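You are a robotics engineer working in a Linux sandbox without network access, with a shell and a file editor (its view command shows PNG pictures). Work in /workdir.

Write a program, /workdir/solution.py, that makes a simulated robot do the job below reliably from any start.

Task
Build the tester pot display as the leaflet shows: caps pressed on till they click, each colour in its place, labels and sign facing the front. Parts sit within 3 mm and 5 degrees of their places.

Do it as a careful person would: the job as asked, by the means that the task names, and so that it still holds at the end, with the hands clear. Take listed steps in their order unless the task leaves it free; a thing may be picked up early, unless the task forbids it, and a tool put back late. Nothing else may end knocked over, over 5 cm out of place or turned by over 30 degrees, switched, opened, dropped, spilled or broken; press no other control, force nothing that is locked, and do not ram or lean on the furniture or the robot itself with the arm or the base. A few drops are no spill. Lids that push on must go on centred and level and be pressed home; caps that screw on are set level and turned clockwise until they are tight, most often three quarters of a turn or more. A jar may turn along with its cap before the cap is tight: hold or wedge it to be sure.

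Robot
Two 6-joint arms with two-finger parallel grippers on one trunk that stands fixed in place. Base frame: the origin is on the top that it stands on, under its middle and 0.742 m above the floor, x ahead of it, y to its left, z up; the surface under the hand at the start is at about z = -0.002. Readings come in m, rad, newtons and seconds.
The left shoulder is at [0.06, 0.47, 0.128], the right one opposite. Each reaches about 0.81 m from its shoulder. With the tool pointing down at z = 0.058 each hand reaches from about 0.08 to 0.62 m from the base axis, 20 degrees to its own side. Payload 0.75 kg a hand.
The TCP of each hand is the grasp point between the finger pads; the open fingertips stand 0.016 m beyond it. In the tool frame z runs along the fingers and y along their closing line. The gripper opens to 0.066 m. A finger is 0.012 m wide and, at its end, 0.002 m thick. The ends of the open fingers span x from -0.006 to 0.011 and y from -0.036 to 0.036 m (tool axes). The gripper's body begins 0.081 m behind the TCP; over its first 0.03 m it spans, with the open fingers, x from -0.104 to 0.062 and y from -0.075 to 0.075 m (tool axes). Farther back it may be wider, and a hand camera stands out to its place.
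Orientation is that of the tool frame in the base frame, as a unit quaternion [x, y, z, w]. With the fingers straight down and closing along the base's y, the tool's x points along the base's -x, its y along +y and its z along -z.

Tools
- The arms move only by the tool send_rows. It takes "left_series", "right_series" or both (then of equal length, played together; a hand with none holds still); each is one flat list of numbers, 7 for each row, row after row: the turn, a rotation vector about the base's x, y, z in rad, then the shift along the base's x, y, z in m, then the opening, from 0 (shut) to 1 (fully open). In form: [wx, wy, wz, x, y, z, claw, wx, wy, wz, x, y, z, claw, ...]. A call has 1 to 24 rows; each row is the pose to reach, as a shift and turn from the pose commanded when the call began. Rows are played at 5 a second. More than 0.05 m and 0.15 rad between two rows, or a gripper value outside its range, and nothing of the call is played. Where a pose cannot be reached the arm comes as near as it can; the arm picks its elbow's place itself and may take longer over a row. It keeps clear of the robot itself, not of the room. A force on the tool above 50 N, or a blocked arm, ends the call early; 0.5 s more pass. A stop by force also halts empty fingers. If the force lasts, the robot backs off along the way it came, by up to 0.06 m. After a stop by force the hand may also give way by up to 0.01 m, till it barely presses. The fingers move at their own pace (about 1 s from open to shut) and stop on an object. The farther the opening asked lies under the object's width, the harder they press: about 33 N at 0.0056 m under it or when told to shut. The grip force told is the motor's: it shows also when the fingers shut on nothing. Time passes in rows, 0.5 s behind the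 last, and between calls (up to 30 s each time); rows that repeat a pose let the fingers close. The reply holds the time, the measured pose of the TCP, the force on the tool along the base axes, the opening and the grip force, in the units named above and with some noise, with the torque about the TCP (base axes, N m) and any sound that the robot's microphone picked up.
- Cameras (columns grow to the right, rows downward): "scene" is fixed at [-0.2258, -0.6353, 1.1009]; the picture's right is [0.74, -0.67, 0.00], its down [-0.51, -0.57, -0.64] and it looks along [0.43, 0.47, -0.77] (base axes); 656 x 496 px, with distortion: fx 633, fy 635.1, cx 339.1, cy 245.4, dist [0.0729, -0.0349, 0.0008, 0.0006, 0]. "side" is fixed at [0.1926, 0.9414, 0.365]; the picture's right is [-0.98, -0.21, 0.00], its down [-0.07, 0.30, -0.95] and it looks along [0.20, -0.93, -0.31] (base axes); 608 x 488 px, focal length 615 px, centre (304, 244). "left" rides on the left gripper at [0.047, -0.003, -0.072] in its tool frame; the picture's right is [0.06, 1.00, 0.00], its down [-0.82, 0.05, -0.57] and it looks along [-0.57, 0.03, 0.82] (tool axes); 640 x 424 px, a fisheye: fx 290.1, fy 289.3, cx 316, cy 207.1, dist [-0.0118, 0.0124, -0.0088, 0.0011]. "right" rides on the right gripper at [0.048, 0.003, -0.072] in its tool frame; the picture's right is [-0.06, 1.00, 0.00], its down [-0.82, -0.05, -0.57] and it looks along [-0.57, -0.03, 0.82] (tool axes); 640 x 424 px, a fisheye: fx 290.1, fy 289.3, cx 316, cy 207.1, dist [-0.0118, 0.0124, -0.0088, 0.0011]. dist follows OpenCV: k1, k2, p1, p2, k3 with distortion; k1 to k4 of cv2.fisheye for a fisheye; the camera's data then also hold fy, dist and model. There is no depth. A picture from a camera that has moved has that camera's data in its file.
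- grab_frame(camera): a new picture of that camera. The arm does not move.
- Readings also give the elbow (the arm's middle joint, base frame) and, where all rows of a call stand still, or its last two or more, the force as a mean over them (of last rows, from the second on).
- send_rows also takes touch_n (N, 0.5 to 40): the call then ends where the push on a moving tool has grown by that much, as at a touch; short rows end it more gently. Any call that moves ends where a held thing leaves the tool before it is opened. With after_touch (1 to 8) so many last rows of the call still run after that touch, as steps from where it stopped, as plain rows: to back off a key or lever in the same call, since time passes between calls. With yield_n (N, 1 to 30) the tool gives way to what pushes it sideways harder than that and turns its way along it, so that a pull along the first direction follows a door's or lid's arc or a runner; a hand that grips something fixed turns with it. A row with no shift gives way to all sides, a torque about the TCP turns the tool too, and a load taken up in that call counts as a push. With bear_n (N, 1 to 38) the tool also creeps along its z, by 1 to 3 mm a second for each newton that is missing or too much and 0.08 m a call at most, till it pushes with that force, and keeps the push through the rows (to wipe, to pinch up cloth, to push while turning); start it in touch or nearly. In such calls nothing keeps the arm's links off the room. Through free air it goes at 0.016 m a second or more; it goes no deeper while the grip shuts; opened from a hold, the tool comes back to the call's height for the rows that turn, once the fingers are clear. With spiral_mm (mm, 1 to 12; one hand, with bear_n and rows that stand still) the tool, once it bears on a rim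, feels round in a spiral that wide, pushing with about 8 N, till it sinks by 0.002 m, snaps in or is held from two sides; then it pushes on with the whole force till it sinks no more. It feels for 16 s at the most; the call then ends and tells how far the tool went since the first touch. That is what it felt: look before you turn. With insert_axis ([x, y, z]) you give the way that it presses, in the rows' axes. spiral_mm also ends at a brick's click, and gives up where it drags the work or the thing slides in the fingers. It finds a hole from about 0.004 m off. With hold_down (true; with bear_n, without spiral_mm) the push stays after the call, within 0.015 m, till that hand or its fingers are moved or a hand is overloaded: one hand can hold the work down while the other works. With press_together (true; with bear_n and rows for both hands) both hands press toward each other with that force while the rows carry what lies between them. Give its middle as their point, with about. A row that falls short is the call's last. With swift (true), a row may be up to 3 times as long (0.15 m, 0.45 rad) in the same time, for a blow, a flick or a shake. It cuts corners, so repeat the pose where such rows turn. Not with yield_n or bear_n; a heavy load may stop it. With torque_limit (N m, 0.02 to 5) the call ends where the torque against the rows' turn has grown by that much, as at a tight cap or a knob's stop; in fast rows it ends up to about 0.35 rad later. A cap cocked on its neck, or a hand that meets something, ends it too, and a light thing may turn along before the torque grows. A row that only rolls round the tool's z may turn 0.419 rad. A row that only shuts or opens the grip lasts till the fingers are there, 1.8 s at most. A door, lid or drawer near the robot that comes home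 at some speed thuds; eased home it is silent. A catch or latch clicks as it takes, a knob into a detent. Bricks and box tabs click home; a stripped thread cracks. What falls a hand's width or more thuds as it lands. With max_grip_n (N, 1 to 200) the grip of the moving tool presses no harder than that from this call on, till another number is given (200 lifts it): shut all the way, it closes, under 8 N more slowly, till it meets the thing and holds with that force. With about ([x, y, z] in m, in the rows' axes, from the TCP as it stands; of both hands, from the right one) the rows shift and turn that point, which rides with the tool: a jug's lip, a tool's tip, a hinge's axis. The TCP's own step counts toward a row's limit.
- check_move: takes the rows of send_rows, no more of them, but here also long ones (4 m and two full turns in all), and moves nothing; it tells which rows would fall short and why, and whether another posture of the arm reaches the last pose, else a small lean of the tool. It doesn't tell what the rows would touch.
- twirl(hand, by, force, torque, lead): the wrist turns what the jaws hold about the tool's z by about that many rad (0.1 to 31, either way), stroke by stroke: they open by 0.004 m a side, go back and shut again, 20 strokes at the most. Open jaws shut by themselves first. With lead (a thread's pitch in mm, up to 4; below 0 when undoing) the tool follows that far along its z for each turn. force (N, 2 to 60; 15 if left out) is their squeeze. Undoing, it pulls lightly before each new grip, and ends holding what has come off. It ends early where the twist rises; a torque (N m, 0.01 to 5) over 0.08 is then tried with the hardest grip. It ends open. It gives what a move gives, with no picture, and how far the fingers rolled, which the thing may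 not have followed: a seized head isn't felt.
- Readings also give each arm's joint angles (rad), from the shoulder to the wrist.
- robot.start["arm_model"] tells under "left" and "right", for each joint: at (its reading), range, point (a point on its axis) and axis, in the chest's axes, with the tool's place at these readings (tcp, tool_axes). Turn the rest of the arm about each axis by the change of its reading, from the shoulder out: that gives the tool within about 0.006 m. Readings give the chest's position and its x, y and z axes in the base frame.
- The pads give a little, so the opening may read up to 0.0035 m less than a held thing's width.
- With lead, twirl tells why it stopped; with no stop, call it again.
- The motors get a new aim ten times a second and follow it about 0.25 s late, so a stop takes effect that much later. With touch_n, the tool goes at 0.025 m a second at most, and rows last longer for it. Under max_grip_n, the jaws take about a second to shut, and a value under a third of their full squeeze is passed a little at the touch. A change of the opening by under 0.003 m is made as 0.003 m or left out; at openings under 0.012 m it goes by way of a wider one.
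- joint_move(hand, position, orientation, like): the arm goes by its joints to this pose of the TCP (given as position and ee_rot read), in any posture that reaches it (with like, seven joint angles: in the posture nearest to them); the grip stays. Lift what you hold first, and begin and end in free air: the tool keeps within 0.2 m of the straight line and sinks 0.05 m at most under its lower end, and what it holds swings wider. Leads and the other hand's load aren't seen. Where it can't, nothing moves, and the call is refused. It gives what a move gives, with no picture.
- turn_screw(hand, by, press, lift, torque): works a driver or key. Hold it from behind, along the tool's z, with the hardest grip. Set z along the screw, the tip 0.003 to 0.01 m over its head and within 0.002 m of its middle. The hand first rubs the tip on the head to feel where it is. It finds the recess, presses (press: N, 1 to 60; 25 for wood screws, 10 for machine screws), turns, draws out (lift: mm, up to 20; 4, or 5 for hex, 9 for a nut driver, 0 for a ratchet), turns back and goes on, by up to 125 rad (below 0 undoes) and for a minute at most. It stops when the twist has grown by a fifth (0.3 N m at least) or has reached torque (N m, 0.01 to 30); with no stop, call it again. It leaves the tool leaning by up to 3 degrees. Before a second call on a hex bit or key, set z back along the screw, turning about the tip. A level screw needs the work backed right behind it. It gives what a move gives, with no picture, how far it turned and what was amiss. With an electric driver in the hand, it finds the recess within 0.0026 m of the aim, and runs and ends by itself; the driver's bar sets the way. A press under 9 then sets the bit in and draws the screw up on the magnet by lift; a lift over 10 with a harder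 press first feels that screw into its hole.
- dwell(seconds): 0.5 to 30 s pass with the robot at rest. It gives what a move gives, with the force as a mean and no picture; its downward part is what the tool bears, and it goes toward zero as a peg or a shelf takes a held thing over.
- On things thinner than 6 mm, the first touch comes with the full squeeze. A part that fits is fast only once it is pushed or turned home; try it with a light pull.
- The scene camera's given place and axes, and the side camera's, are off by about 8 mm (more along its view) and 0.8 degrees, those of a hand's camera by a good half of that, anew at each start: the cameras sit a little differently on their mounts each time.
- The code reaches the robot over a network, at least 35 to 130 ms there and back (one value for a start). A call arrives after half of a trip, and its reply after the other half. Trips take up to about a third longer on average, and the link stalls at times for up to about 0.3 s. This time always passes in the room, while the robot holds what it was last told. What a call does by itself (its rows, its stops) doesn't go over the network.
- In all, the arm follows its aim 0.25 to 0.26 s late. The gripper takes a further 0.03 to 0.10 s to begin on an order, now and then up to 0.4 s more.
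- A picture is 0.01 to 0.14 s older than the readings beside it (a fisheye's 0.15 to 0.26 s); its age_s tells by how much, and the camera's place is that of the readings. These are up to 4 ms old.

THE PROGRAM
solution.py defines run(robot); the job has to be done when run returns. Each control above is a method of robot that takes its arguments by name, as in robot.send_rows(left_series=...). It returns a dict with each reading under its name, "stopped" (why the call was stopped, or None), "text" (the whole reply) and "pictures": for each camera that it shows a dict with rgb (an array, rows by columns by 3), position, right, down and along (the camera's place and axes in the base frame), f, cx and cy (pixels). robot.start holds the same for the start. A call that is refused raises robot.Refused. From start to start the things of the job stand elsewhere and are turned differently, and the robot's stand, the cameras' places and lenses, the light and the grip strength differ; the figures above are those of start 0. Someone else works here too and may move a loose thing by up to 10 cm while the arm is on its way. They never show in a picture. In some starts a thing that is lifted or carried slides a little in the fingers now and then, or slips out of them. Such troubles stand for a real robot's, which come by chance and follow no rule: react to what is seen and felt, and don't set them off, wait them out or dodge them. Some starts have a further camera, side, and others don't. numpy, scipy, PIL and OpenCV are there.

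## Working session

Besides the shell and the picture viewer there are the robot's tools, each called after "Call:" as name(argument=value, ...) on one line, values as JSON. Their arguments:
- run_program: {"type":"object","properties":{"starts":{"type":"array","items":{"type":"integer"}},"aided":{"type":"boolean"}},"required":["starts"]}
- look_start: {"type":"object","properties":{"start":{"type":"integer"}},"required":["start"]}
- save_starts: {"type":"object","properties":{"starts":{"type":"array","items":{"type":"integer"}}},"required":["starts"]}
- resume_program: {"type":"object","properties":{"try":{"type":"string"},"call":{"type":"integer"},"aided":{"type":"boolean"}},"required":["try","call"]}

Start 0 reads:
clock: 0.0
left_position: [0.3777, 0.1808, 0.2161]
left_ee_rot: [0.0, 1.0, 0.004, -0.004]
left_contact_force: [-0.9, -0.2, 0.4]
left_torque: [0.04, 0.01, 0.0]
left_finger_gap: 0.0661
left_finger_force: 0.1
left_joint angles: [0.738, 0.253, 0.0, 1.278, 0.0, 1.625, 0.738]
left_elbow: [0.1579, 0.3812, 0.404]
right_position: [0.33, -0.1287, 0.216]
right_ee_rot: [0.0, 1.0, -0.004, -0.003]
right_contact_force: [-0.6, -0.1, -0.4]
right_torque: [-0.02, 0.02, 0.01]
right_finger_gap: 0.0661
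right_finger_force: 0.1
right_joint angles: [0.901, 0.272, 0.0, 1.25, 0.002, 1.632, 0.899]
right_elbow: [0.1459, -0.3619, 0.401]
chest position: [-0.0001, 0.0001, 0.1279]
chest axes: [[1.0, 0.0, 0.0], [0.0, 1.0, 0.0], [0.0, 0.0, 1.0]]
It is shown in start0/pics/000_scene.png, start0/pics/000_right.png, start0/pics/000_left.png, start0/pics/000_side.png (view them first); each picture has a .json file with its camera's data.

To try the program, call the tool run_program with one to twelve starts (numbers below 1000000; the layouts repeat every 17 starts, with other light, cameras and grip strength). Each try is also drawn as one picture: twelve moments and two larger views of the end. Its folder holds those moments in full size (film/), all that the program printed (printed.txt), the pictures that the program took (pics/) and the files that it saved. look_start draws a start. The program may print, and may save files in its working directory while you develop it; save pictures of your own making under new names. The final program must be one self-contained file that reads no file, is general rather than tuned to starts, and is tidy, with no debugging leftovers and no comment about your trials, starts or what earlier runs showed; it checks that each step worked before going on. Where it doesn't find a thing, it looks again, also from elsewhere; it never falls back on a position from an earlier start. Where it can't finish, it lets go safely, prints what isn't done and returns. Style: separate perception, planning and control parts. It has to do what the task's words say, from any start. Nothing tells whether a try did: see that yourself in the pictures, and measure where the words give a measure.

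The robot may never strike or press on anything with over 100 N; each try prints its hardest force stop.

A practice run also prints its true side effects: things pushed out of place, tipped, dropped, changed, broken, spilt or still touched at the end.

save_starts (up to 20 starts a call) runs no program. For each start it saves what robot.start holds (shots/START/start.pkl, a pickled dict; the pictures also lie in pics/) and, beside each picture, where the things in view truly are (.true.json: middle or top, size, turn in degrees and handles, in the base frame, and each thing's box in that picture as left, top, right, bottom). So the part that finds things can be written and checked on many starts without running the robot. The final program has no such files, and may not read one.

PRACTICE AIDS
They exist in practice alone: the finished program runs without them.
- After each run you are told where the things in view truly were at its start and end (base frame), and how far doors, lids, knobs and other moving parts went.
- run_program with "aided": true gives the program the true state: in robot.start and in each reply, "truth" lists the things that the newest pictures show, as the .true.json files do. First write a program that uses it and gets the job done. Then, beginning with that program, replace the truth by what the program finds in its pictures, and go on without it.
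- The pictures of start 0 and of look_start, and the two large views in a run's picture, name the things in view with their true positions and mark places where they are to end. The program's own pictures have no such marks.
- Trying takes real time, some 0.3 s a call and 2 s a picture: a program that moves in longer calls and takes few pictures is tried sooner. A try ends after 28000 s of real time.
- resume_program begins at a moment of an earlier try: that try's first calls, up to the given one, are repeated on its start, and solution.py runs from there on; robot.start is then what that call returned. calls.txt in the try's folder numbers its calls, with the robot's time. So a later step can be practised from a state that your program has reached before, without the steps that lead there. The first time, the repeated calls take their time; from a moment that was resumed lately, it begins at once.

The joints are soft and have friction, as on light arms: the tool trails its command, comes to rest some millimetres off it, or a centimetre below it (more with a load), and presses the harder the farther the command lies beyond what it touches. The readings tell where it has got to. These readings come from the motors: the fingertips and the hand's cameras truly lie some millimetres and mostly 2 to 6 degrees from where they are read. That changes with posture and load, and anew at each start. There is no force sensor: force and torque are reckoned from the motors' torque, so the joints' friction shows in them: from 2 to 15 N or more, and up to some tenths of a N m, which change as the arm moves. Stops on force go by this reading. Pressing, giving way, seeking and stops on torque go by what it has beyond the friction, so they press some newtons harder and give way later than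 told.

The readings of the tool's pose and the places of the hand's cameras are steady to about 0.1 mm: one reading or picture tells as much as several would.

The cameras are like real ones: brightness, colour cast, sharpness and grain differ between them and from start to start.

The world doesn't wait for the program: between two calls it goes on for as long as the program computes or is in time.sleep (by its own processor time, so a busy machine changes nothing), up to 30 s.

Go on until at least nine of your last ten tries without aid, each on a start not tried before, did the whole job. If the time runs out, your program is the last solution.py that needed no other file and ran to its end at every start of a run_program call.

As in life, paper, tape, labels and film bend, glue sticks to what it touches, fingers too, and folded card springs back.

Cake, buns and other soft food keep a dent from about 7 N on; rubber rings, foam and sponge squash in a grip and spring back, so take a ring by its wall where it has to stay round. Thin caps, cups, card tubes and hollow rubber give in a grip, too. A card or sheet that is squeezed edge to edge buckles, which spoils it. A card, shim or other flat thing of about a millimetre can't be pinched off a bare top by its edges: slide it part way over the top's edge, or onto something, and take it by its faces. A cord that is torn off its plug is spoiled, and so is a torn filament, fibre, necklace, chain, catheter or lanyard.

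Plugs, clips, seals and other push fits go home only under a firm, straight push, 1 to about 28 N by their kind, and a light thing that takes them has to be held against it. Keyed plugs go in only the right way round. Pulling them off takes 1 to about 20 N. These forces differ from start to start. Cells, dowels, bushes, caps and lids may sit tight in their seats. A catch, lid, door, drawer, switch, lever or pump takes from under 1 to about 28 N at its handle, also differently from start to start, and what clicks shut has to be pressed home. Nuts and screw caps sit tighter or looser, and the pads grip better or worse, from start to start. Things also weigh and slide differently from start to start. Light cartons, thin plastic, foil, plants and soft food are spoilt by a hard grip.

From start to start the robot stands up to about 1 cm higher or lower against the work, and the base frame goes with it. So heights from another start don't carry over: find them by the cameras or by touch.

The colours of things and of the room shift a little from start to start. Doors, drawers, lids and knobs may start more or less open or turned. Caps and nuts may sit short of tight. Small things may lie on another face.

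```bash
cd /workdir; ls -laR . | head -60; cat start0/pics/*.json; nproc; free -g; python3 -V; python3 -c "import cv2, scipy, numpy; print(cv2.__version__, scipy.__version__, numpy.__version__)"; pip list 2>/dev/null
```

```text
.:
total 16
drwxr-xr-x  4 agent agent 4096 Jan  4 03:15 .
drwxr-xr-x 22 root  root  4096 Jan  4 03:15 ..
drwxr-xr-x  2 agent agent 4096 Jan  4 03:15 pics
drwxr-xr-x  3 agent agent 4096 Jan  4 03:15 start0

./pics:
total 8
drwxr-xr-x 2 agent agent 4096 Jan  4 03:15 .
drwxr-xr-x 4 agent agent 4096 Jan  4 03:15 ..

./start0:
total 12
drwxr-xr-x 3 agent agent 4096 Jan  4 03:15 .
drwxr-xr-x 4 agent agent 4096 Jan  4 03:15 ..
drwxr-xr-x 2 agent agent 4096 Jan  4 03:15 pics

./start0/pics:
total 1708
drwxr-xr-x 2 agent agent   4096 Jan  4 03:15 .
drwxr-xr-x 3 agent agent   4096 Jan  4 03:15 ..
-rw-r--r-- 1 agent agent    275 Jan  1  1970 000_left.json
-rw-r--r-- 1 agent agent 374546 Jan  1  1970 000_left.png
-rw-r--r-- 1 agent agent    277 Jan  1  1970 000_right.json
-rw-r--r-- 1 agent agent 350625 Jan  1  1970 000_right.png
-rw-r--r-- 1 agent agent    277 Jan  1  1970 000_scene.json
-rw-r--r-- 1 agent agent 536994 Jan  1  1970 000_scene.png
-rw-r--r-- 1 agent agent    196 Jan  1  1970 000_side.json
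-rw-r--r-- 1 agent agent 454187 Jan  1  1970 000_side.png
{"position": [0.3316, 0.1766, 0.2888], "right": [-0.0602, 0.9982, 0.0093], "down": [0.8224, 0.0443, 0.5673], "along": [0.5658, 0.0418, -0.8235], "f": 290.1, "cx": 316.0, "cy": 207.1, "fy": 289.3, "dist": [-0.0118, 0.0124, -0.0088, 0.0011], "model": "fisheye", "age_s": 0.195}{"position": [0.2831, -0.125, 0.2879], "right": [0.0586, 0.9982, -0.0098], "down": [0.8214, -0.0426, 0.5687], "along": [0.5672, -0.0413, -0.8225], "f": 290.1, "cx": 316.0, "cy": 207.1, "fy": 289.3, "dist": [-0.0118, 0.0124, -0.0088, 0.0011], "model": "fisheye", "age_s": 0.196}{"position": [-0.2258, -0.6353, 1.1009], "right": [0.7431, -0.6691, 0.0], "down": [-0.5147, -0.5716, -0.639], "along": [0.4276, 0.4749, -0.7692], "f": 633.0, "cx": 339.1, "cy": 245.4, "fy": 635.1, "dist": [0.0729, -0.0349, 0.0008, 0.0006, 0], "model": "radial", "age_s": 0.069}{"position": [0.1926, 0.9414, 0.365], "right": [-0.9768, -0.2142, 0.0], "down": [-0.0664, 0.3028, -0.9507], "along": [0.2037, -0.9287, -0.31], "f": 614.8, "cx": 304.0, "cy": 244.0, "age_s": 0.066}2
               total        used        free      shared  buff/cache   available
Mem:               3           0           3           0           0           3
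Swap:              0           0           0
Python 3.13.15
4.12.0 1.16.1 2.3.5
```

View /workdir/start0/pics/000_scene.png

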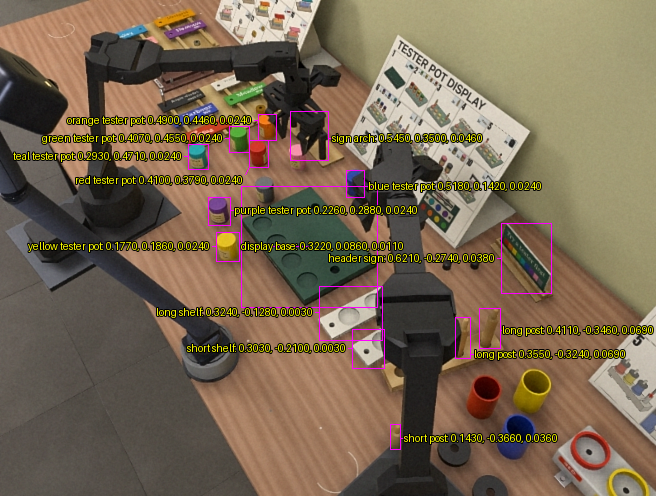

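View /workdir/start0/pics/000_right.png

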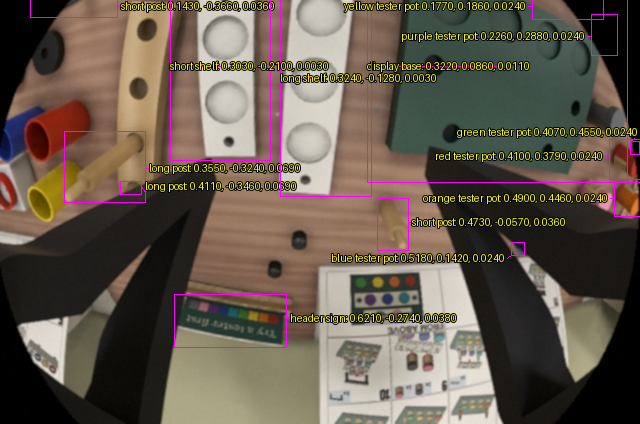

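View /workdir/start0/pics/000_left.png

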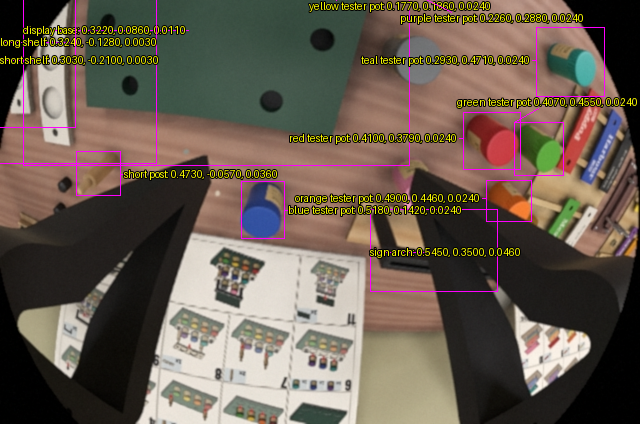

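View /workdir/start0/pics/000_side.png

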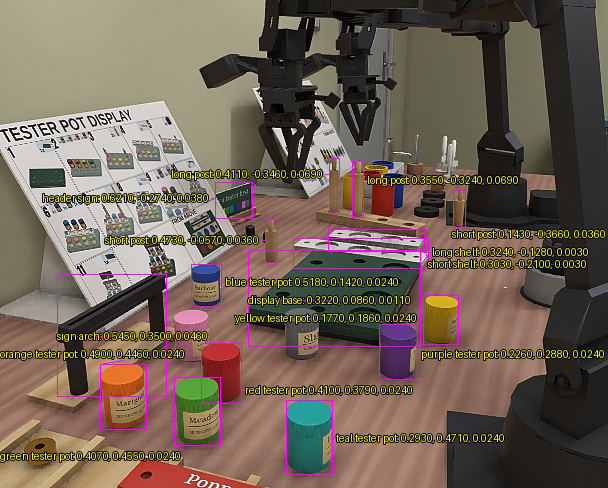

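Call:
save_starts(starts=[0,1,2,3,4,5,6,7,8,9,10,11,12,13,14,15,16])

```text
shots/0: start.pkl, pics/000_scene.true.json, pics/000_right.true.json, pics/000_left.true.json, pics/000_side.true.json
shots/1: start.pkl, pics/000_scene.true.json, pics/000_right.true.json, pics/000_left.true.json, pics/000_side.true.json
shots/2: start.pkl, pics/000_scene.true.json, pics/000_right.true.json, pics/000_left.true.json, pics/000_side.true.json
shots/3: start.pkl, pics/000_scene.true.json, pics/000_right.true.json, pics/000_left.true.json, pics/000_side.true.json
shots/4: start.pkl, pics/000_scene.true.json, pics/000_right.true.json, pics/000_left.true.json, pics/000_side.true.json
shots/5: start.pkl, pics/000_scene.true.json, pics/000_right.true.json, pics/000_left.true.json, pics/000_side.true.json
shots/6: start.pkl, pics/000_scene.true.json, pics/000_right.true.json, pics/000_left.true.json, pics/000_side.true.json
shots/7: start.pkl, pics/000_scene.true.json, pics/000_right.true.json, pics/000_left.true.json, pics/000_side.true.json
shots/8: start.pkl, pics/000_scene.true.json, pics/000_right.true.json, pics/000_left.true.json, pics/000_side.true.json
shots/9: start.pkl, pics/000_scene.true.json, pics/000_right.true.json, pics/000_left.true.json, pics/000_side.true.json
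shots/10: start.pkl, pics/000_scene.true.json, pics/000_right.true.json, pics/000_left.true.json, pics/000_side.true.json
shots/11: start.pkl, pics/000_scene.true.json, pics/000_right.true.json, pics/000_left.true.json, pics/000_side.true.json
shots/12: start.pkl, pics/000_scene.true.json, pics/000_right.true.json, pics/000_left.true.json, pics/000_side.true.json
shots/13: start.pkl, pics/000_scene.true.json, pics/000_right.true.json, pics/000_left.true.json, pics/000_side.true.json
shots/14: start.pkl, pics/000_scene.true.json, pics/000_right.true.json, pics/000_left.true.json, pics/000_side.true.json
shots/15: start.pkl, pics/000_scene.true.json, pics/000_right.true.json, pics/000_left.true.json, pics/000_side.true.json
shots/16: start.pkl, pics/000_scene.true.json, pics/000_right.true.json, pics/000_left.true.json, pics/000_side.true.json
```

Call:
look_start(start=1)

```text
clock: 0.0
left_position: [0.3284, 0.1342, 0.2179]
left_ee_rot: [0.0, 1.0, 0.004, -0.003]
left_contact_force: [0.4, -0.1, -0.1]
left_torque: [-0.02, 0.01, 0.03]
left_finger_gap: 0.0659
left_finger_force: 0.2
left_joint angles: [0.897, 0.251, 0.0, 1.274, 0.0, 1.627, 0.895]
left_elbow: [0.1428, 0.367, 0.4041]
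right_position: [0.3351, -0.1141, 0.2164]
right_ee_rot: [0.0, 1.0, -0.005, -0.004]
right_contact_force: [0.0, -0.6, 0.0]
right_torque: [0.01, -0.02, -0.02]
right_finger_gap: 0.0659
right_finger_force: 0.1
right_joint angles: [0.913, 0.33, 0.0, 1.162, 0.002, 1.665, 0.913]
right_elbow: [0.1538, -0.348, 0.3919]
chest position: [0.0, -0.0001, 0.1279]
chest axes: [[1.0, 0.0, 0.0], [0.0, 1.0, 0.0], [0.0, 0.0, 1.0]]
pictures: runs/002_start1/pics/000_scene.png, runs/002_start1/pics/000_right.png, runs/002_start1/pics/000_left.png, runs/002_start1/pics/000_side.png
```

```bash
cd /workdir; ls -R shots/0 runs; cat shots/0/pics/000_scene.true.json; echo; cat shots/0/pics/000_side.true.json; python3 -c "
import pickle
d=pickle.load(open('shots/0/start.pkl','rb'))
for k,v in d.items():
    if k=='pictures':
        for c,p in v.items(): print(c,{a:(b if a!='rgb' else b.shape) for a,b in p.items()})
    else: print(k,':',v)
"
```

```text
runs:
002_start1

runs/002_start1:
pics

runs/002_start1/pics:
000_left.json
000_left.png
000_right.json
000_right.png
000_scene.json
000_scene.png
000_side.json
000_side.png

shots/0:
pics
start.pkl

shots/0/pics:
000_left.json
000_left.png
000_left.true.json
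000_right.json
000_right.png
000_right.true.json
000_scene.json
000_scene.png
000_scene.true.json
000_side.json
000_side.png
000_side.true.json
{"time_s": 0.0, "things": [{"name": "display base", "centre": [0.322, 0.086, 0.011], "size": [0.27, 0.186, 0.026], "yaw": -98.0, "tilt": 0, "foot_top_z": [-0.002, 0.024], "box": [241, 186, 377, 307]}, {"name": "short post", "centre": [0.143, -0.366, 0.036], "size": [0.02, 0.02, 0.077], "yaw": 31.0, "tilt": 0, "foot_top_z": [-0.002, 0.075], "box": [390, 424, 400, 449]}, {"name": "short post", "centre": [0.473, -0.057, 0.036], "size": [0.02, 0.02, 0.077], "yaw": 98.0, "tilt": 0, "foot_top_z": [-0.002, 0.075]}, {"name": "long post", "centre": [0.355, -0.324, 0.069], "size": [0.02, 0.02, 0.132], "yaw": -112.0, "tilt": 0, "foot_top_z": [0.003, 0.135], "box": [455, 317, 470, 358]}, {"name": "long post", "centre": [0.411, -0.346, 0.069], "size": [0.02, 0.02, 0.132], "yaw": -112.0, "tilt": 0, "foot_top_z": [0.003, 0.135], "box": [479, 308, 500, 348]}, {"name": "long shelf", "centre": [0.324, -0.128, 0.003], "size": [0.242, 0.054, 0.01], "yaw": 170.0, "tilt": 0, "foot_top_z": [-0.002, 0.008], "box": [319, 286, 382, 340]}, {"name": "short shelf", "centre": [0.303, -0.21, 0.003], "size": [0.178, 0.054, 0.01], "yaw": -8.0, "tilt": 0, "foot_top_z": [-0.002, 0.008], "box": [352, 329, 384, 368]}, {"name": "sign arch", "centre": [0.545, 0.35, 0.046], "size": [0.17, 0.019, 0.08], "yaw": -100.0, "tilt": 0, "foot_top_z": [0.006, 0.086], "box": [290, 111, 328, 160]}, {"name": "header sign", "centre": [0.621, -0.274, 0.038], "size": [0.152, 0.004, 0.07], "yaw": -107.0, "tilt": 0, "foot_top_z": [0.003, 0.073], "box": [501, 223, 551, 293]}, {"name": "red tester pot", "centre": [0.41, 0.379, 0.024], "size": [0.041, 0.041, 0.052], "yaw": 64.0, "tilt": 0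, "foot_top_z": [-0.002, 0.05], "box": [249, 140, 268, 167]}, {"name": "orange tester pot", "centre": [0.49, 0.446, 0.024], "size": [0.041, 0.041, 0.052], "yaw": -126.0, "tilt": 0, "foot_top_z": [-0.002, 0.05], "box": [258, 114, 276, 140]}, {"name": "yellow tester pot", "centre": [0.177, 0.186, 0.024], "size": [0.041, 0.041, 0.052], "yaw": -88.0, "tilt": 0, "foot_top_z": [-0.002, 0.05], "box": [216, 232, 239, 261]}, {"name": "green tester pot", "centre": [0.407, 0.455, 0.024], "size": [0.041, 0.041, 0.052], "yaw": -134.0, "tilt": 0, "foot_top_z": [-0.002, 0.05], "box": [229, 126, 249, 152]}, {"name": "teal tester pot", "centre": [0.293, 0.471, 0.024], "size": [0.041, 0.041, 0.052], "yaw": -67.0, "tilt": 0, "foot_top_z": [-0.002, 0.05], "box": [188, 144, 208, 169]}, {"name": "blue tester pot", "centre": [0.518, 0.142, 0.024], "size": [0.041, 0.041, 0.052], "yaw": -165.0, "tilt": 0, "foot_top_z": [-0.002, 0.05], "box": [346, 170, 364, 197]}, {"name": "purple tester pot", "centre": [0.226, 0.288, 0.024], "size": [0.041, 0.041, 0.052], "yaw": -66.0, "tilt": 0, "foot_top_z": [-0.002, 0.05], "box": [208, 197, 230, 225]}]}
{"time_s": 0.0, "things": [{"name": "display base", "centre": [0.322, 0.086, 0.011], "size": [0.27, 0.186, 0.026], "yaw": -98.0, "tilt": 0, "foot_top_z": [-0.002, 0.024], "box": [248, 250, 420, 346]}, {"name": "short post", "centre": [0.143, -0.366, 0.036], "size": [0.02, 0.02, 0.077], "yaw": 31.0, "tilt": 0, "foot_top_z": [-0.002, 0.075], "box": [453, 190, 465, 227]}, {"name": "short post", "centre": [0.473, -0.057, 0.036], "size": [0.02, 0.02, 0.077], "yaw": 98.0, "tilt": 0, "foot_top_z": [-0.002, 0.075], "box": [265, 219, 277, 262]}, {"name": "long post", "centre": [0.355, -0.324, 0.069], "size": [0.02, 0.02, 0.132], "yaw": -112.0, "tilt": 0, "foot_top_z":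 [0.003, 0.135], "box": [352, 161, 363, 217]}, {"name": "long post", "centre": [0.411, -0.346, 0.069], "size": [0.02, 0.02, 0.132], "yaw": -112.0, "tilt": 0, "foot_top_z": [0.003, 0.135], "box": [329, 158, 339, 213]}, {"name": "long shelf", "centre": [0.324, -0.128, 0.003], "size": [0.242, 0.054, 0.01], "yaw": 170.0, "tilt": 0, "foot_top_z": [-0.002, 0.008], "box": [293, 238, 428, 268]}, {"name": "short shelf", "centre": [0.303, -0.21, 0.003], "size": [0.178, 0.054, 0.01], "yaw": -8.0, "tilt": 0, "foot_top_z": [-0.002, 0.008], "box": [328, 229, 424, 251]}, {"name": "sign arch", "centre": [0.545, 0.35, 0.046], "size": [0.17, 0.019, 0.08], "yaw": -100.0, "tilt": 0, "foot_top_z": [0.006, 0.086], "box": [57, 274, 166, 396]}, {"name": "header sign", "centre": [0.621, -0.274, 0.038], "size": [0.152, 0.004, 0.07], "yaw": -107.0, "tilt": 0, "foot_top_z": [0.003, 0.073], "box": [215, 182, 252, 218]}, {"name": "red tester pot", "centre": [0.41, 0.379, 0.024], "size": [0.041, 0.041, 0.052], "yaw": 64.0, "tilt": 0, "foot_top_z": [-0.002, 0.05], "box": [201, 343, 241, 403]}, {"name": "orange tester pot", "centre": [0.49, 0.446, 0.024], "size": [0.041, 0.041, 0.052], "yaw": -126.0, "tilt": 0, "foot_top_z": [-0.002, 0.05], "box": [100, 364, 146, 429]}, {"name": "yellow tester pot", "centre": [0.177, 0.186, 0.024], "size": [0.041, 0.041, 0.052], "yaw": -88.0, "tilt": 0, "foot_top_z": [-0.002, 0.05], "box": [423, 295, 458, 344]}, {"name": "green tester pot", "centre": [0.407, 0.455, 0.024], "size": [0.041, 0.041, 0.052], "yaw": -134.0, "tilt": 0, "foot_top_z": [-0.002, 0.05], "box": [174, 377, 220, 445]}, {"name": "teal tester pot", "centre": [0.293, 0.471, 0.024], "size": [0.041, 0.041, 0.052], "yaw": -67.0, "tilt": 0, "foot_top_z": [-0.002, 0.05], "box": [286, 400, 332, 474]}, {"name":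 "blue tester pot", "centre": [0.518, 0.142, 0.024], "size": [0.041, 0.041, 0.052], "yaw": -165.0, "tilt": 0, "foot_top_z": [-0.002, 0.05], "box": [191, 264, 221, 306]}, {"name": "purple tester pot", "centre": [0.226, 0.288, 0.024], "size": [0.041, 0.041, 0.052], "yaw": -66.0, "tilt": 0, "foot_top_z": [-0.002, 0.05], "box": [379, 324, 417, 379]}]}stopped : None
text : clock: 0.0
left_position: [0.3777, 0.1808, 0.2161]
left_ee_rot: [0.0, 1.0, 0.004, -0.004]
left_contact_force: [-0.9, -0.2, 0.4]
left_torque: [0.04, 0.01, 0.0]
left_finger_gap: 0.0661
left_finger_force: 0.1
left_joint angles: [0.738, 0.253, 0.0, 1.278, 0.0, 1.625, 0.738]
left_elbow: [0.1579, 0.3812, 0.404]
right_position: [0.33, -0.1287, 0.216]
right_ee_rot: [0.0, 1.0, -0.004, -0.003]
right_contact_force: [-0.6, -0.1, -0.4]
right_torque: [-0.02, 0.02, 0.01]
right_finger_gap: 0.0661
right_finger_force: 0.1
right_joint angles: [0.901, 0.272, 0.0, 1.25, 0.002, 1.632, 0.899]
right_elbow: [0.1459, -0.3619, 0.401]
chest position: [-0.0001, 0.0001, 0.1279]
chest axes: [[1.0, 0.0, 0.0], [0.0, 1.0, 0.0], [0.0, 0.0, 1.0]]
clock : 0.0
left_position : [0.3777, 0.1808, 0.2161]
left_ee_rot : [0.0, 1.0, 0.004, -0.004]
left_contact_force : [-0.9, -0.2, 0.4]
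left_torque : [0.04, 0.01, 0.0]
left_finger_gap : 0.0661
left_finger_force : 0.1
left_joint angles : [0.738, 0.253, 0.0, 1.278, 0.0, 1.625, 0.738]
left_elbow : [0.1579, 0.3812, 0.404]
right_position : [0.33, -0.1287, 0.216]
right_ee_rot : [0.0, 1.0, -0.004, -0.003]
right_contact_force : [-0.6, -0.1, -0.4]
right_torque : [-0.02, 0.02, 0.01]
right_finger_gap : 0.0661
right_finger_force : 0.1
right_joint angles : [0.901, 0.272, 0.0, 1.25, 0.002, 1.632, 0.899]
right_elbow : [0.1459, -0.3619, 0.401]
chest position : [-0.0001, 0.0001, 0.1279]
chest axes : [[1.0, 0.0, 0.0], [0.0, 1.0, 0.0], [0.0, 0.0, 1.0]]
scene {'position': array([-0.2258, -0.6353,  1.1009]), 'right': array([ 0.7431, -0.6691,  0.    ]), 'down': array([-0.5147, -0.5716, -0.639 ]), 'along': array([ 0.4276,  0.4749, -0.7692]), 'f': 633.0, 'cx': 339.1, 'cy': 245.4, 'fy': 635.1, 'dist': array([ 0.0729, -0.0349,  0.0008,  0.0006,  0.    ]), 'model': 'radial', 'age_s': 0.069, 'rgb': (496, 656, 3)}
right {'position': array([ 0.2831, -0.125 ,  0.2879]), 'right': array([ 0.0586,  0.9982, -0.0098]), 'down': array([ 0.8214, -0.0426,  0.5687]), 'along': array([ 0.5672, -0.0413, -0.8225]), 'f': 290.1, 'cx': 316.0, 'cy': 207.1, 'fy': 289.3, 'dist': array([-0.0118,  0.0124, -0.0088,  0.0011]), 'model': 'fisheye', 'age_s': 0.196, 'rgb': (424, 640, 3)}
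left {'position': array([0.3316, 0.1766, 0.2888]), 'right': array([-0.0602,  0.9982,  0.0093]), 'down': array([0.8224, 0.0443, 0.5673]), 'along': array([ 0.5658,  0.0418, -0.8235]), 'f': 290.1, 'cx': 316.0, 'cy': 207.1, 'fy': 289.3, 'dist': array([-0.0118,  0.0124, -0.0088,  0.0011]), 'model': 'fisheye', 'age_s': 0.195, 'rgb': (424, 640, 3)}
side {'position': array([0.1926, 0.9414, 0.365 ]), 'right': array([-0.9768, -0.2142,  0.    ]), 'down': array([-0.0664,  0.3028, -0.9507]), 'along': array([ 0.2037, -0.9287, -0.31  ]), 'f': 614.8, 'cx': 304.0, 'cy': 244.0, 'age_s': 0.066, 'rgb': (488, 608, 3)}
arm_model : {'left': {'at': [0.73862, 0.25237, 0.0, 1.27845, 0.0, 1.6249, 0.73775], 'range': [[-3.05433, 3.05433], [-1.81514, 1.22173], [0.0, 0.0], [0.03491, 3.10669], [-3.05433, 3.05433], [-1.8326, 2.19911], [-3.05433, 3.05433]], 'point': [[0.06, 0.47, -0.048], [0.06, 0.47, 0.0], [0.06, 0.47, 0.0], [0.158, 0.3808, 0.2757], [0.3058, 0.2462, 0.2837], [0.3796, 0.1789, 0.2877], [0.3785, 0.1799, 0.183]], 'axis': [[0.0, 0.0, -1.0], [0.6733, 0.7394, 0.0], [0.0, 0.0, 0.0], [0.6733, 0.7394, 0.0], [-0.7388, 0.6728, -0.0401], [0.6733, 0.7394, 0.0], [0.0104, -0.0094, 0.9999]], 'slides': [False, False, False, False, False, False, False], 'tcp': [0.3776, 0.1808, 0.088], 'tool_axes': [[-1.0, 0.0, 0.0096], [0.0001, 1.0, 0.0094], [-0.0096, 0.0094, -0.9999]]}, 'right': {'at': [0.90094, 0.27192, 0.0, 1.24948, 0.00105, 1.63223, 0.89937], 'range': [[-3.05433, 3.05433], [-1.81514, 1.22173], [0.0, 0.0], [0.03491, 3.10669], [-3.05433, 3.05433], [-1.8326, 2.19911], [-3.05433, 3.05433]], 'point': [[0.06, -0.47, -0.048], [0.06, -0.47, 0.0], [0.06, -0.47, 0.0], [0.1456, -0.3619, 0.273], [0.2697, -0.2053, 0.2829], [0.3317, -0.127, 0.2879], [0.3308, -0.1279, 0.1831]], 'axis': [[0.0, 0.0, 1.0], [-0.7839, 0.6209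, 0.0], [0.0, 0.0, 0.0], [-0.7839, 0.6209, 0.0], [0.6202, 0.7829, 0.0494], [-0.7839, 0.6209, 0.0011], [-0.0083, -0.0087, -0.9999]], 'slides': [False, False, False, False, False, False, False], 'tcp': [0.3301, -0.1287, 0.0881], 'tool_axes': [[-1.0, -0.0008, 0.0075], [-0.0008, 1.0, -0.0087], [-0.0075, -0.0087, -0.9999]]}}
```

View /workdir/runs/002_start1/pics/000_scene.png

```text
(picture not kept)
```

View /workdir/runs/002_start1/pics/000_side.png

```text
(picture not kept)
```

```bash
cd /workdir; mkdir -p dev view; cat > dev/list.py <<'E'
import pickle, json, glob, numpy as np
for s in range(17):
    d=pickle.load(open(f'shots/{s}/start.pkl','rb'))
    print('==== start',s, 'L',d['left_position'],'R',d['right_position'])
    for c,p in d['pictures'].items():
        print('  cam',c,p['rgb'].shape,np.round(p['position'],3),np.round(p['along'],2),p['f'],p.get('model'),p.get('dist'))
    th={}
    for f in glob.glob(f'shots/{s}/pics/*.true.json'):
        for t in json.load(open(f))['things']:
            th[(t['name'],tuple(t['centre']))]=t
    for k in sorted(th):
        t=th[k]; print('    ',t['name'],t['centre'],t['size'],t['yaw'],t['tilt'],t['foot_top_z'],{a:b for a,b in t.items() if a not in('name','centre','size','yaw','tilt','foot_top_z','box')})
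E
python3 dev/list.py > view/list.txt; grep -v "tester pot" view/list.txt | cut -c1-150 | head -150
```

```text
==== start 0 L [0.3777, 0.1808, 0.2161] R [0.33, -0.1287, 0.216]
  cam scene (496, 656, 3) [-0.226 -0.635  1.101] [ 0.43  0.47 -0.77] 633.0 radial [ 0.0729 -0.0349  0.0008  0.0006  0.    ]
  cam right (424, 640, 3) [ 0.283 -0.125  0.288] [ 0.57 -0.04 -0.82] 290.1 fisheye [-0.0118  0.0124 -0.0088  0.0011]
  cam left (424, 640, 3) [0.332 0.177 0.289] [ 0.57  0.04 -0.82] 290.1 fisheye [-0.0118  0.0124 -0.0088  0.0011]
  cam side (488, 608, 3) [0.193 0.941 0.365] [ 0.2  -0.93 -0.31] 614.8 None None
     display base [0.322, 0.086, 0.011] [0.27, 0.186, 0.026] -98.0 0 [-0.002, 0.024] {}
     header sign [0.621, -0.274, 0.038] [0.152, 0.004, 0.07] -107.0 0 [0.003, 0.073] {}
     long post [0.355, -0.324, 0.069] [0.02, 0.02, 0.132] -112.0 0 [0.003, 0.135] {}
     long post [0.411, -0.346, 0.069] [0.02, 0.02, 0.132] -112.0 0 [0.003, 0.135] {}
     long shelf [0.324, -0.128, 0.003] [0.242, 0.054, 0.01] 170.0 0 [-0.002, 0.008] {}
     short post [0.143, -0.366, 0.036] [0.02, 0.02, 0.077] 31.0 0 [-0.002, 0.075] {}
     short post [0.473, -0.057, 0.036] [0.02, 0.02, 0.077] 98.0 0 [-0.002, 0.075] {}
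     short shelf [0.303, -0.21, 0.003] [0.178, 0.054, 0.01] -8.0 0 [-0.002, 0.008] {}
     sign arch [0.545, 0.35, 0.046] [0.17, 0.019, 0.08] -100.0 0 [0.006, 0.086] {}
==== start 1 L [0.3284, 0.1342, 0.2179] R [0.3351, -0.1141, 0.2164]
  cam scene (496, 656, 3) [-0.609 -1.452  1.533] [ 0.41  0.64 -0.66] 676.9 radial [ 0.0729 -0.0349  0.0008  0.0006  0.    ]
  cam right (424, 640, 3) [ 0.288 -0.11   0.288] [ 0.57 -0.05 -0.82] 290.1 fisheye [-0.0118  0.0124 -0.0088  0.0011]
  cam left (424, 640, 3) [0.282 0.131 0.291] [ 0.57  0.04 -0.82] 290.1 fisheye [-0.0118  0.0124 -0.0088  0.0011]
  cam side (488, 608, 3) [-0.232 -1.075  0.636] [ 0.44  0.8  -0.41] 670.4 None None
     display base [0.247, 0.014, 0.011] [0.27, 0.186, 0.026] 95.0 0 [-0.002, 0.024] {}
     header sign [0.556, -0.291, 0.038] [0.152, 0.004, 0.07] -93.0 0 [0.003, 0.073] {}
     long post [0.364, -0.358, 0.069] [0.02, 0.02, 0.132] -89.0 0 [0.003, 0.135] {}
     long post [0.424, -0.357, 0.069] [0.02, 0.02, 0.132] -89.0 0 [0.003, 0.135] {}
     long shelf [0.381, -0.195, 0.003] [0.242, 0.054, 0.01] 0.0 0 [-0.002, 0.008] {}
     short post [0.34, -0.421, 0.036] [0.02, 0.02, 0.077] -58.0 0 [-0.002, 0.075] {}
     short post [0.486, -0.404, 0.036] [0.02, 0.02, 0.077] -17.0 0 [-0.002, 0.075] {}
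     short shelf [0.114, -0.248, 0.003] [0.178, 0.054, 0.01] 171.0 0 [-0.002, 0.008] {}
     sign arch [0.471, 0.319, 0.046] [0.17, 0.019, 0.08] -89.0 0 [0.006, 0.086] {}
==== start 2 L [0.3533, 0.0317, 0.214] R [0.324, -0.2653, 0.286]
  cam scene (496, 656, 3) [-0.747 -1.569  1.446] [ 0.49  0.64 -0.59] 676.9 radial [ 0.0729 -0.0349  0.0008  0.0006  0.    ]
  cam right (424, 640, 3) [ 0.277 -0.262  0.358] [ 0.57 -0.04 -0.82] 290.1 fisheye [-0.0118  0.0124 -0.0088  0.0011]
  cam left (424, 640, 3) [0.307 0.028 0.287] [ 0.57  0.05 -0.82] 290.1 fisheye [-0.0118  0.0124 -0.0088  0.0011]
  cam side (488, 608, 3) [-0.584 -1.488  0.622] [ 0.56  0.78 -0.28] 670.4 None None
     display base [0.372, -0.075, 0.009] [0.27, 0.186, 0.026] -12.0 0 [-0.004, 0.022] {}
     header sign [0.536, -0.446, 0.036] [0.152, 0.004, 0.07] -63.0 0 [0.001, 0.071] {}
     long post [0.326, -0.478, 0.067] [0.02, 0.02, 0.132] -89.0 0 [0.001, 0.133] {}
     long post [0.386, -0.478, 0.067] [0.02, 0.02, 0.132] -89.0 0 [0.001, 0.133] {}
     long shelf [0.376, -0.238, 0.001] [0.242, 0.054, 0.01] 171.0 0 [-0.004, 0.006] {}
     short post [0.185, -0.197, 0.035] [0.02, 0.02, 0.077] -171.0 0 [-0.004, 0.073] {}
     short post [0.494, -0.577, 0.035] [0.02, 0.02, 0.077] 160.0 0 [-0.004, 0.073] {}
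     short shelf [0.272, -0.378, 0.001] [0.178, 0.054, 0.01] -7.0 0 [-0.004, 0.006] {}
     sign arch [0.5, 0.155, 0.044] [0.17, 0.019, 0.08] -97.0 0 [0.004, 0.084] {}
==== start 3 L [0.341, 0.096, 0.2094] R [0.3139, -0.1645, 0.2505]
  cam scene (496, 656, 3) [ 0.565 -0.812  0.628] [-0.26  0.74 -0.62] 602.4 radial [ 0.0729 -0.0349  0.0008  0.0006  0.    ]
  cam right (424, 640, 3) [ 0.267 -0.161  0.322] [ 0.57 -0.04 -0.82] 290.1 fisheye [-0.0118  0.0124 -0.0088  0.0011]
  cam left (424, 640, 3) [0.295 0.092 0.282] [ 0.57  0.04 -0.82] 290.1 fisheye [-0.0118  0.0124 -0.0088  0.0011]
  cam side (488, 608, 3) [-0.156 -1.601  0.559] [ 0.32  0.91 -0.26] 670.4 None None
     display base [0.314, -0.048, 0.004] [0.27, 0.186, 0.026] -177.0 0 [-0.009, 0.017] {}
     header sign [0.589, -0.336, 0.031] [0.152, 0.004, 0.07] -99.0 0 [-0.004, 0.066] {}
     long post [0.402, -0.4, 0.062] [0.02, 0.02, 0.132] -91.0 0 [-0.004, 0.128] {}
     long post [0.462, -0.402, 0.062] [0.02, 0.02, 0.132] -91.0 0 [-0.004, 0.128] {}
     long shelf [0.335, -0.23, -0.004] [0.242, 0.054, 0.01] 11.0 0 [-0.009, 0.001] {}
     short post [0.346, -0.474, 0.03] [0.02, 0.02, 0.077] 70.0 0 [-0.009, 0.068] {}
     short post [0.498, -0.223, 0.03] [0.02, 0.02, 0.077] 19.0 0 [-0.009, 0.068] {}
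     short shelf [0.334, -0.318, -0.004] [0.178, 0.054, 0.01] 5.0 0 [-0.009, 0.001] {}
     sign arch [0.478, 0.279, 0.039] [0.17, 0.019, 0.08] -86.0 0 [-0.001, 0.079] {}
==== start 4 L [0.3524, 0.0361, 0.2129] R [0.3471, -0.2335, 0.2145]
  cam scene (496, 656, 3) [ 0.041 -0.914  0.636] [ 0.39  0.76 -0.53] 567.4 radial [ 0.0729 -0.0349  0.0008  0.0006  0.    ]
  cam right (424, 640, 3) [ 0.301 -0.23   0.287] [ 0.56 -0.04 -0.82] 290.1 fisheye [-0.0118  0.0124 -0.0088  0.0011]
  cam left (424, 640, 3) [0.306 0.032 0.286] [ 0.57  0.04 -0.82] 290.1 fisheye [-0.0118  0.0124 -0.0088  0.0011]
  cam side (488, 608, 3) [-0.396  0.379  0.314] [ 0.84 -0.5  -0.2 ] 602.6 None None
     display base [0.391, -0.112, 0.009] [0.27, 0.186, 0.026] -75.0 0 [-0.004, 0.022] {}
     header sign [0.674, -0.42, 0.036] [0.152, 0.004, 0.07] -101.0 0 [0.001, 0.071] {}
     long post [0.507, -0.522, 0.067] [0.02, 0.02, 0.132] -86.0 0 [0.001, 0.133] {}
     long post [0.566, -0.518, 0.067] [0.02, 0.02, 0.132] -86.0 0 [0.001, 0.133] {}
     long shelf [0.147, -0.157, 0.001] [0.242, 0.054, 0.01] -120.0 0 [-0.004, 0.006] {}
     short post [0.119, -0.307, 0.035] [0.02, 0.02, 0.077] 75.0 0 [-0.004, 0.073] {}
     short post [0.568, -0.555, 0.035] [0.02, 0.02, 0.077] 172.0 0 [-0.004, 0.073] {}
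     short shelf [0.403, -0.35, 0.001] [0.178, 0.054, 0.01] 5.0 0 [-0.004, 0.006] {}
     sign arch [0.471, 0.179, 0.044] [0.17, 0.019, 0.08] -84.0 0 [0.004, 0.084] {}
==== start 5 L [0.342, 0.094, 0.2384] R [0.3218, -0.1483, 0.2105]
  cam scene (496, 656, 3) [ 0.679 -0.789  0.622] [-0.42  0.66 -0.62] 511.8 radial [ 0.0729 -0.0349  0.0008  0.0006  0.    ]
  cam right (424, 640, 3) [ 0.275 -0.144  0.282] [ 0.57 -0.04 -0.82] 290.1 fisheye [-0.0118  0.0124 -0.0088  0.0011]
  cam left (424, 640, 3) [0.296 0.09  0.311] [ 0.57  0.04 -0.82] 290.1 fisheye [-0.0118  0.0124 -0.0088  0.0011]
  cam side (488, 608, 3) [-0.652 -1.823  0.938] [ 0.47  0.8  -0.37] 670.4 None None
     display base [0.331, -0.003, 0.004] [0.27, 0.186, 0.026] 3.0 0 [-0.009, 0.017] {}
     header sign [0.602, -0.353, 0.031] [0.152, 0.004, 0.07] -59.0 0 [-0.004, 0.066] {}
     long post [0.338, -0.432, 0.062] [0.02, 0.02, 0.132] -94.0 0 [-0.004, 0.128] {}
     long post [0.397, -0.436, 0.062] [0.02, 0.02, 0.132] -94.0 0 [-0.004, 0.128] {}
     long shelf [0.386, -0.222, -0.004] [0.242, 0.054, 0.01] -2.0 0 [-0.009, 0.001] {}
     short post [0.2, -0.255, 0.029] [0.02, 0.02, 0.077] 80.0 0 [-0.009, 0.068] {}
     short post [0.356, -0.144, 0.029] [0.02, 0.02, 0.077] 47.0 0 [-0.009, 0.068] {}
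     short shelf [0.284, -0.342, -0.004] [0.178, 0.054, 0.01] 4.0 0 [-0.009, 0.001] {}
     sign arch [0.456, 0.285, 0.039] [0.17, 0.019, 0.08] -86.0 0 [-0.001, 0.079] {}
==== start 6 L [0.3771, 0.182, 0.2131] R [0.2835, -0.0618, 0.2119]
  cam scene (496, 656, 3) [-0.207 -0.815  0.951] [ 0.46  0.6  -0.65] 676.9 radial [ 0.0729 -0.0349  0.0008  0.0006  0.    ]
  cam right (424, 640, 3) [ 0.237 -0.058  0.284] [ 0.57 -0.05 -0.82] 290.1 fisheye [-0.0118  0.0124 -0.0088  0.0011]
  cam left (424, 640, 3) [0.331 0.178 0.286] [ 0.57  0.04 -0.82] 290.1 fisheye [-0.0118  0.0124 -0.0088  0.0011]
  cam side (488, 608, 3) [ 0.573 -1.18   0.467] [-0.18  0.94 -0.28] 670.4 None None
     display base [0.382, 0.033, 0.008] [0.27, 0.186, 0.026] -99.0 0 [-0.005, 0.021] {}
     header sign [0.576, -0.292, 0.035] [0.152, 0.004, 0.07] -78.0 0 [0.0, 0.07] {}
     long post [0.408, -0.346, 0.066] [0.02, 0.02, 0.132] -84.0 0 [0.0, 0.132] {}
     long post [0.468, -0.341, 0.066] [0.02, 0.02, 0.132] -84.0 0 [0.0, 0.132] {}
     long shelf [0.203, 0.046, 0.0] [0.242, 0.054, 0.01] -99.0 0 [-0.005, 0.005] {}
     short post [0.183, -0.196, 0.034] [0.02, 0.02, 0.077] 30.0 0 [-0.005, 0.072] {}
     short post [0.431, -0.269, 0.034] [0.02, 0.02, 0.077] 87.0 0 [-0.005, 0.072] {}
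     short shelf [0.315, -0.22, 0.0] [0.178, 0.054, 0.01] -24.0 0 [-0.005, 0.005] {}
     sign arch [0.505, 0.361, 0.043] [0.17, 0.019, 0.08] -92.0 0 [0.003, 0.083] {}
==== start 7 L [0.3508, 0.2289, 0.253] R [0.3424, -0.0904, 0.2089]
  cam scene (496, 656, 3) [-0.242 -0.596  1.188] [ 0.42  0.41 -0.81] 676.9 radial [ 0.0729 -0.0349  0.0008  0.0006  0.    ]
  cam right (424, 640, 3) [ 0.296 -0.087  0.28 ] [ 0.57 -0.04 -0.82] 290.1 fisheye [-0.0118  0.0124 -0.0088  0.0011]
  cam left (424, 640, 3) [0.305 0.225 0.326] [ 0.57  0.04 -0.82] 290.1 fisheye [-0.0118  0.0124 -0.0088  0.0011]
  cam side (488, 608, 3) [-0.347 -0.996  0.637] [ 0.52  0.75 -0.41] 670.4 None None
     display base [0.22, 0.061, 0.003] [0.27, 0.186, 0.026] -158.0 0 [-0.01, 0.016] {}
     header sign [0.611, -0.252, 0.03] [0.152, 0.004, 0.07] -107.0 0 [-0.005, 0.065] {}
     long post [0.371, -0.325, 0.061] [0.02, 0.02, 0.132] -80.0 0 [-0.005, 0.127] {}
     long post [0.43, -0.315, 0.061] [0.02, 0.02, 0.132] -80.0 0 [-0.005, 0.127] {}
     long shelf [0.344, -0.13, -0.005] [0.242, 0.054, 0.01] 6.0 0 [-0.01, 0.0] {}
     short post [0.087, -0.277, 0.029] [0.02, 0.02, 0.077] 142.0 0 [-0.01, 0.067] {}
     short post [0.091, -0.157, 0.029] [0.02, 0.02, 0.077] 21.0 0 [-0.01, 0.067] {}
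     short shelf [0.285, -0.232, -0.005] [0.178, 0.054, 0.01] 5.0 0 [-0.01, 0.0] {}
     sign arch [0.445, 0.364, 0.038] [0.17, 0.019, 0.08] -87.0 0 [-0.002, 0.078] {}
==== start 8 L [0.3278, 0.1352, 0.2184] R [0.33, -0.1288, 0.2186]
  cam scene (496, 656, 3) [-0.093 -0.695  0.742] [ 0.46  0.62 -0.64] 593.6 radial [ 0.0729 -0.0349  0.0008  0.0006  0.    ]
  cam right (424, 640, 3) [ 0.284 -0.125  0.291] [ 0.57 -0.04 -0.82] 290.1 fisheye [-0.0118  0.0124 -0.0088  0.0011]
  cam left (424, 640, 3) [0.282 0.131 0.292] [ 0.57  0.04 -0.82] 290.1 fisheye [-0.0118  0.0124 -0.0088  0.0011]
  cam side (488, 608, 3) [0.639 0.79  0.54 ] [-0.42 -0.77 -0.48] 567.9 None None
     display base [0.327, 0.04, 0.013] [0.27, 0.186, 0.026] 3.0 0 [0.0, 0.026] {}
     header sign [0.523, -0.388, 0.04] [0.152, 0.004, 0.07] -96.0 0 [0.005, 0.075] {}
     long post [0.359, -0.38, 0.071] [0.02, 0.02, 0.132] -91.0 0 [0.005, 0.137] {}
     long post [0.419, -0.381, 0.071] [0.02, 0.02, 0.132] -91.0 0 [0.005, 0.137] {}
     long shelf [0.278, -0.153, 0.005] [0.242, 0.054, 0.01] 6.0 0 [0.0, 0.01] {}
     short post [0.149, -0.264, 0.039] [0.02, 0.02, 0.077] -29.0 0 [0.0, 0.077] {}
     short post [0.466, -0.501, 0.039] [0.02, 0.02, 0.077] -89.0 0 [0.0, 0.077] {}
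     short shelf [0.273, -0.27, 0.005] [0.178, 0.054, 0.01] -14.0 0 [0.0, 0.01] {}
     sign arch [0.524, 0.285, 0.048] [0.17, 0.019, 0.08] -96.0 0 [0.008, 0.088] {}
==== start 9 L [0.3456, 0.0784, 0.2144] R [0.3176, -0.1573, 0.2149]
  cam scene (496, 656, 3) [-0.212 -0.548  1.215] [ 0.41  0.38 -0.83] 676.9 radial [ 0.0729 -0.0349  0.0008  0.0006  0.    ]
  cam right (424, 640, 3) [ 0.271 -0.154  0.287] [ 0.57 -0.04 -0.82] 290.1 fisheye [-0.0118  0.0124 -0.0088  0.0011]
  cam left (424, 640, 3) [0.3   0.074 0.287] [ 0.57  0.04 -0.82] 290.1 fisheye [-0.0118  0.0124 -0.0088  0.0011]
  cam side (488, 608, 3) [-0.11  -1.209  0.459] [ 0.37  0.88 -0.28] 670.4 None None
     display base [0.251, 0.027, 0.009] [0.27, 0.186, 0.026] 170.0 0 [-0.004, 0.022] {}
     header sign [0.548, -0.372, 0.036] [0.152, 0.004, 0.07] -94.0 0 [0.001, 0.071] {}
     long post [0.361, -0.41, 0.067] [0.02, 0.02, 0.132] -93.0 0 [0.001, 0.133] {}
     long post [0.421, -0.414, 0.067] [0.02, 0.02, 0.132] -93.0 0 [0.001, 0.133] {}
     long shelf [0.315, -0.189, 0.001] [0.242, 0.054, 0.01] -28.0 0 [-0.004, 0.006] {}
     short post [0.443, -0.484, 0.034] [0.02, 0.02, 0.077] 93.0 0 [-0.004, 0.073] {}
     short post [0.634, -0.348, 0.034] [0.02, 0.02, 0.077] 5.0 0 [-0.004, 0.073] {}
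     short shelf [0.222, -0.307, 0.001] [0.178, 0.054, 0.01] 173.0 0 [-0.004, 0.006] {}
     sign arch [0.527, 0.246, 0.044] [0.17, 0.019, 0.08] -94.0 0 [0.004, 0.084] {}
==== start 10 L [0.3732, 0.2402, 0.2103] R [0.3442, -0.0842, 0.2083]
  cam scene (496, 656, 3) [-0.184 -0.84   0.958] [ 0.41  0.63 -0.66] 676.9 radial [ 0.0729 -0.0349  0.0008  0.0006  0.    ]
  cam right (424, 640, 3) [ 0.298 -0.08   0.28 ] [ 0.57 -0.04 -0.82] 290.1 fisheye [-0.0118  0.0124 -0.0088  0.0011]
  cam left (424, 640, 3) [0.327 0.237 0.284] [ 0.57  0.04 -0.82] 290.1 fisheye [-0.0118  0.0124 -0.0088  0.0011]
  cam side (488, 608, 3) [0.14  0.899 0.453] [ 0.29 -0.86 -0.41] 625.0 None None
     display base [0.299, 0.073, 0.004] [0.27, 0.186, 0.026] 172.0 0 [-0.009, 0.017] {}
     header sign [0.559, -0.3, 0.031] [0.152, 0.004, 0.07] -95.0 0 [-0.004, 0.066] {}
     long post [0.412, -0.351, 0.062] [0.02, 0.02, 0.132] -95.0 0 [-0.004, 0.128] {}
     long post [0.472, -0.356, 0.062] [0.02, 0.02, 0.132] -95.0 0 [-0.004, 0.128] {}
     long shelf [0.306, -0.128, -0.004] [0.242, 0.054, 0.01] 1.0 0 [-0.009, 0.001] {}
```

```bash
cd /workdir; cat > dev/mont.py <<'E'
import pickle, numpy as np, cv2
def tile(ims,cols,w,h):
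    rows=(len(ims)+cols-1)//cols
    M=np.zeros((rows*h,cols*w,3),np.uint8)
    for i,(n,im) in enumerate(ims):
        s=min(w/im.shape[1],h/im.shape[0]); r=cv2.resize(im,None,fx=s,fy=s,interpolation=cv2.INTER_AREA)
        r=r[:h,:w]
        M[i//cols*h:i//cols*h+r.shape[0],i%cols*w:i%cols*w+r.shape[1]]=r
        cv2.putText(M,str(n),(i%cols*w+5,i//cols*h+20),0,0.7,(255,255,0),2)
    return M
if __name__=='__main__':
    D={s:pickle.load(open(f'shots/{s}/start.pkl','rb')) for s in range(17)}
    for cam in('scene','side'):
        ims=[(s,d['pictures'][cam]['rgb']) for s,d in D.items() if cam in d['pictures']]
        for k in range(0,len(ims),6):
            cv2.imwrite(f'view/{cam}_{k//6}.png',tile(ims[k:k+6],3,656,496)[...,::-1])
E
python3 dev/mont.py; ls view
```

```text
list.txt
scene_0.png
scene_1.png
scene_2.png
side_0.png
side_1.png
side_2.png
```

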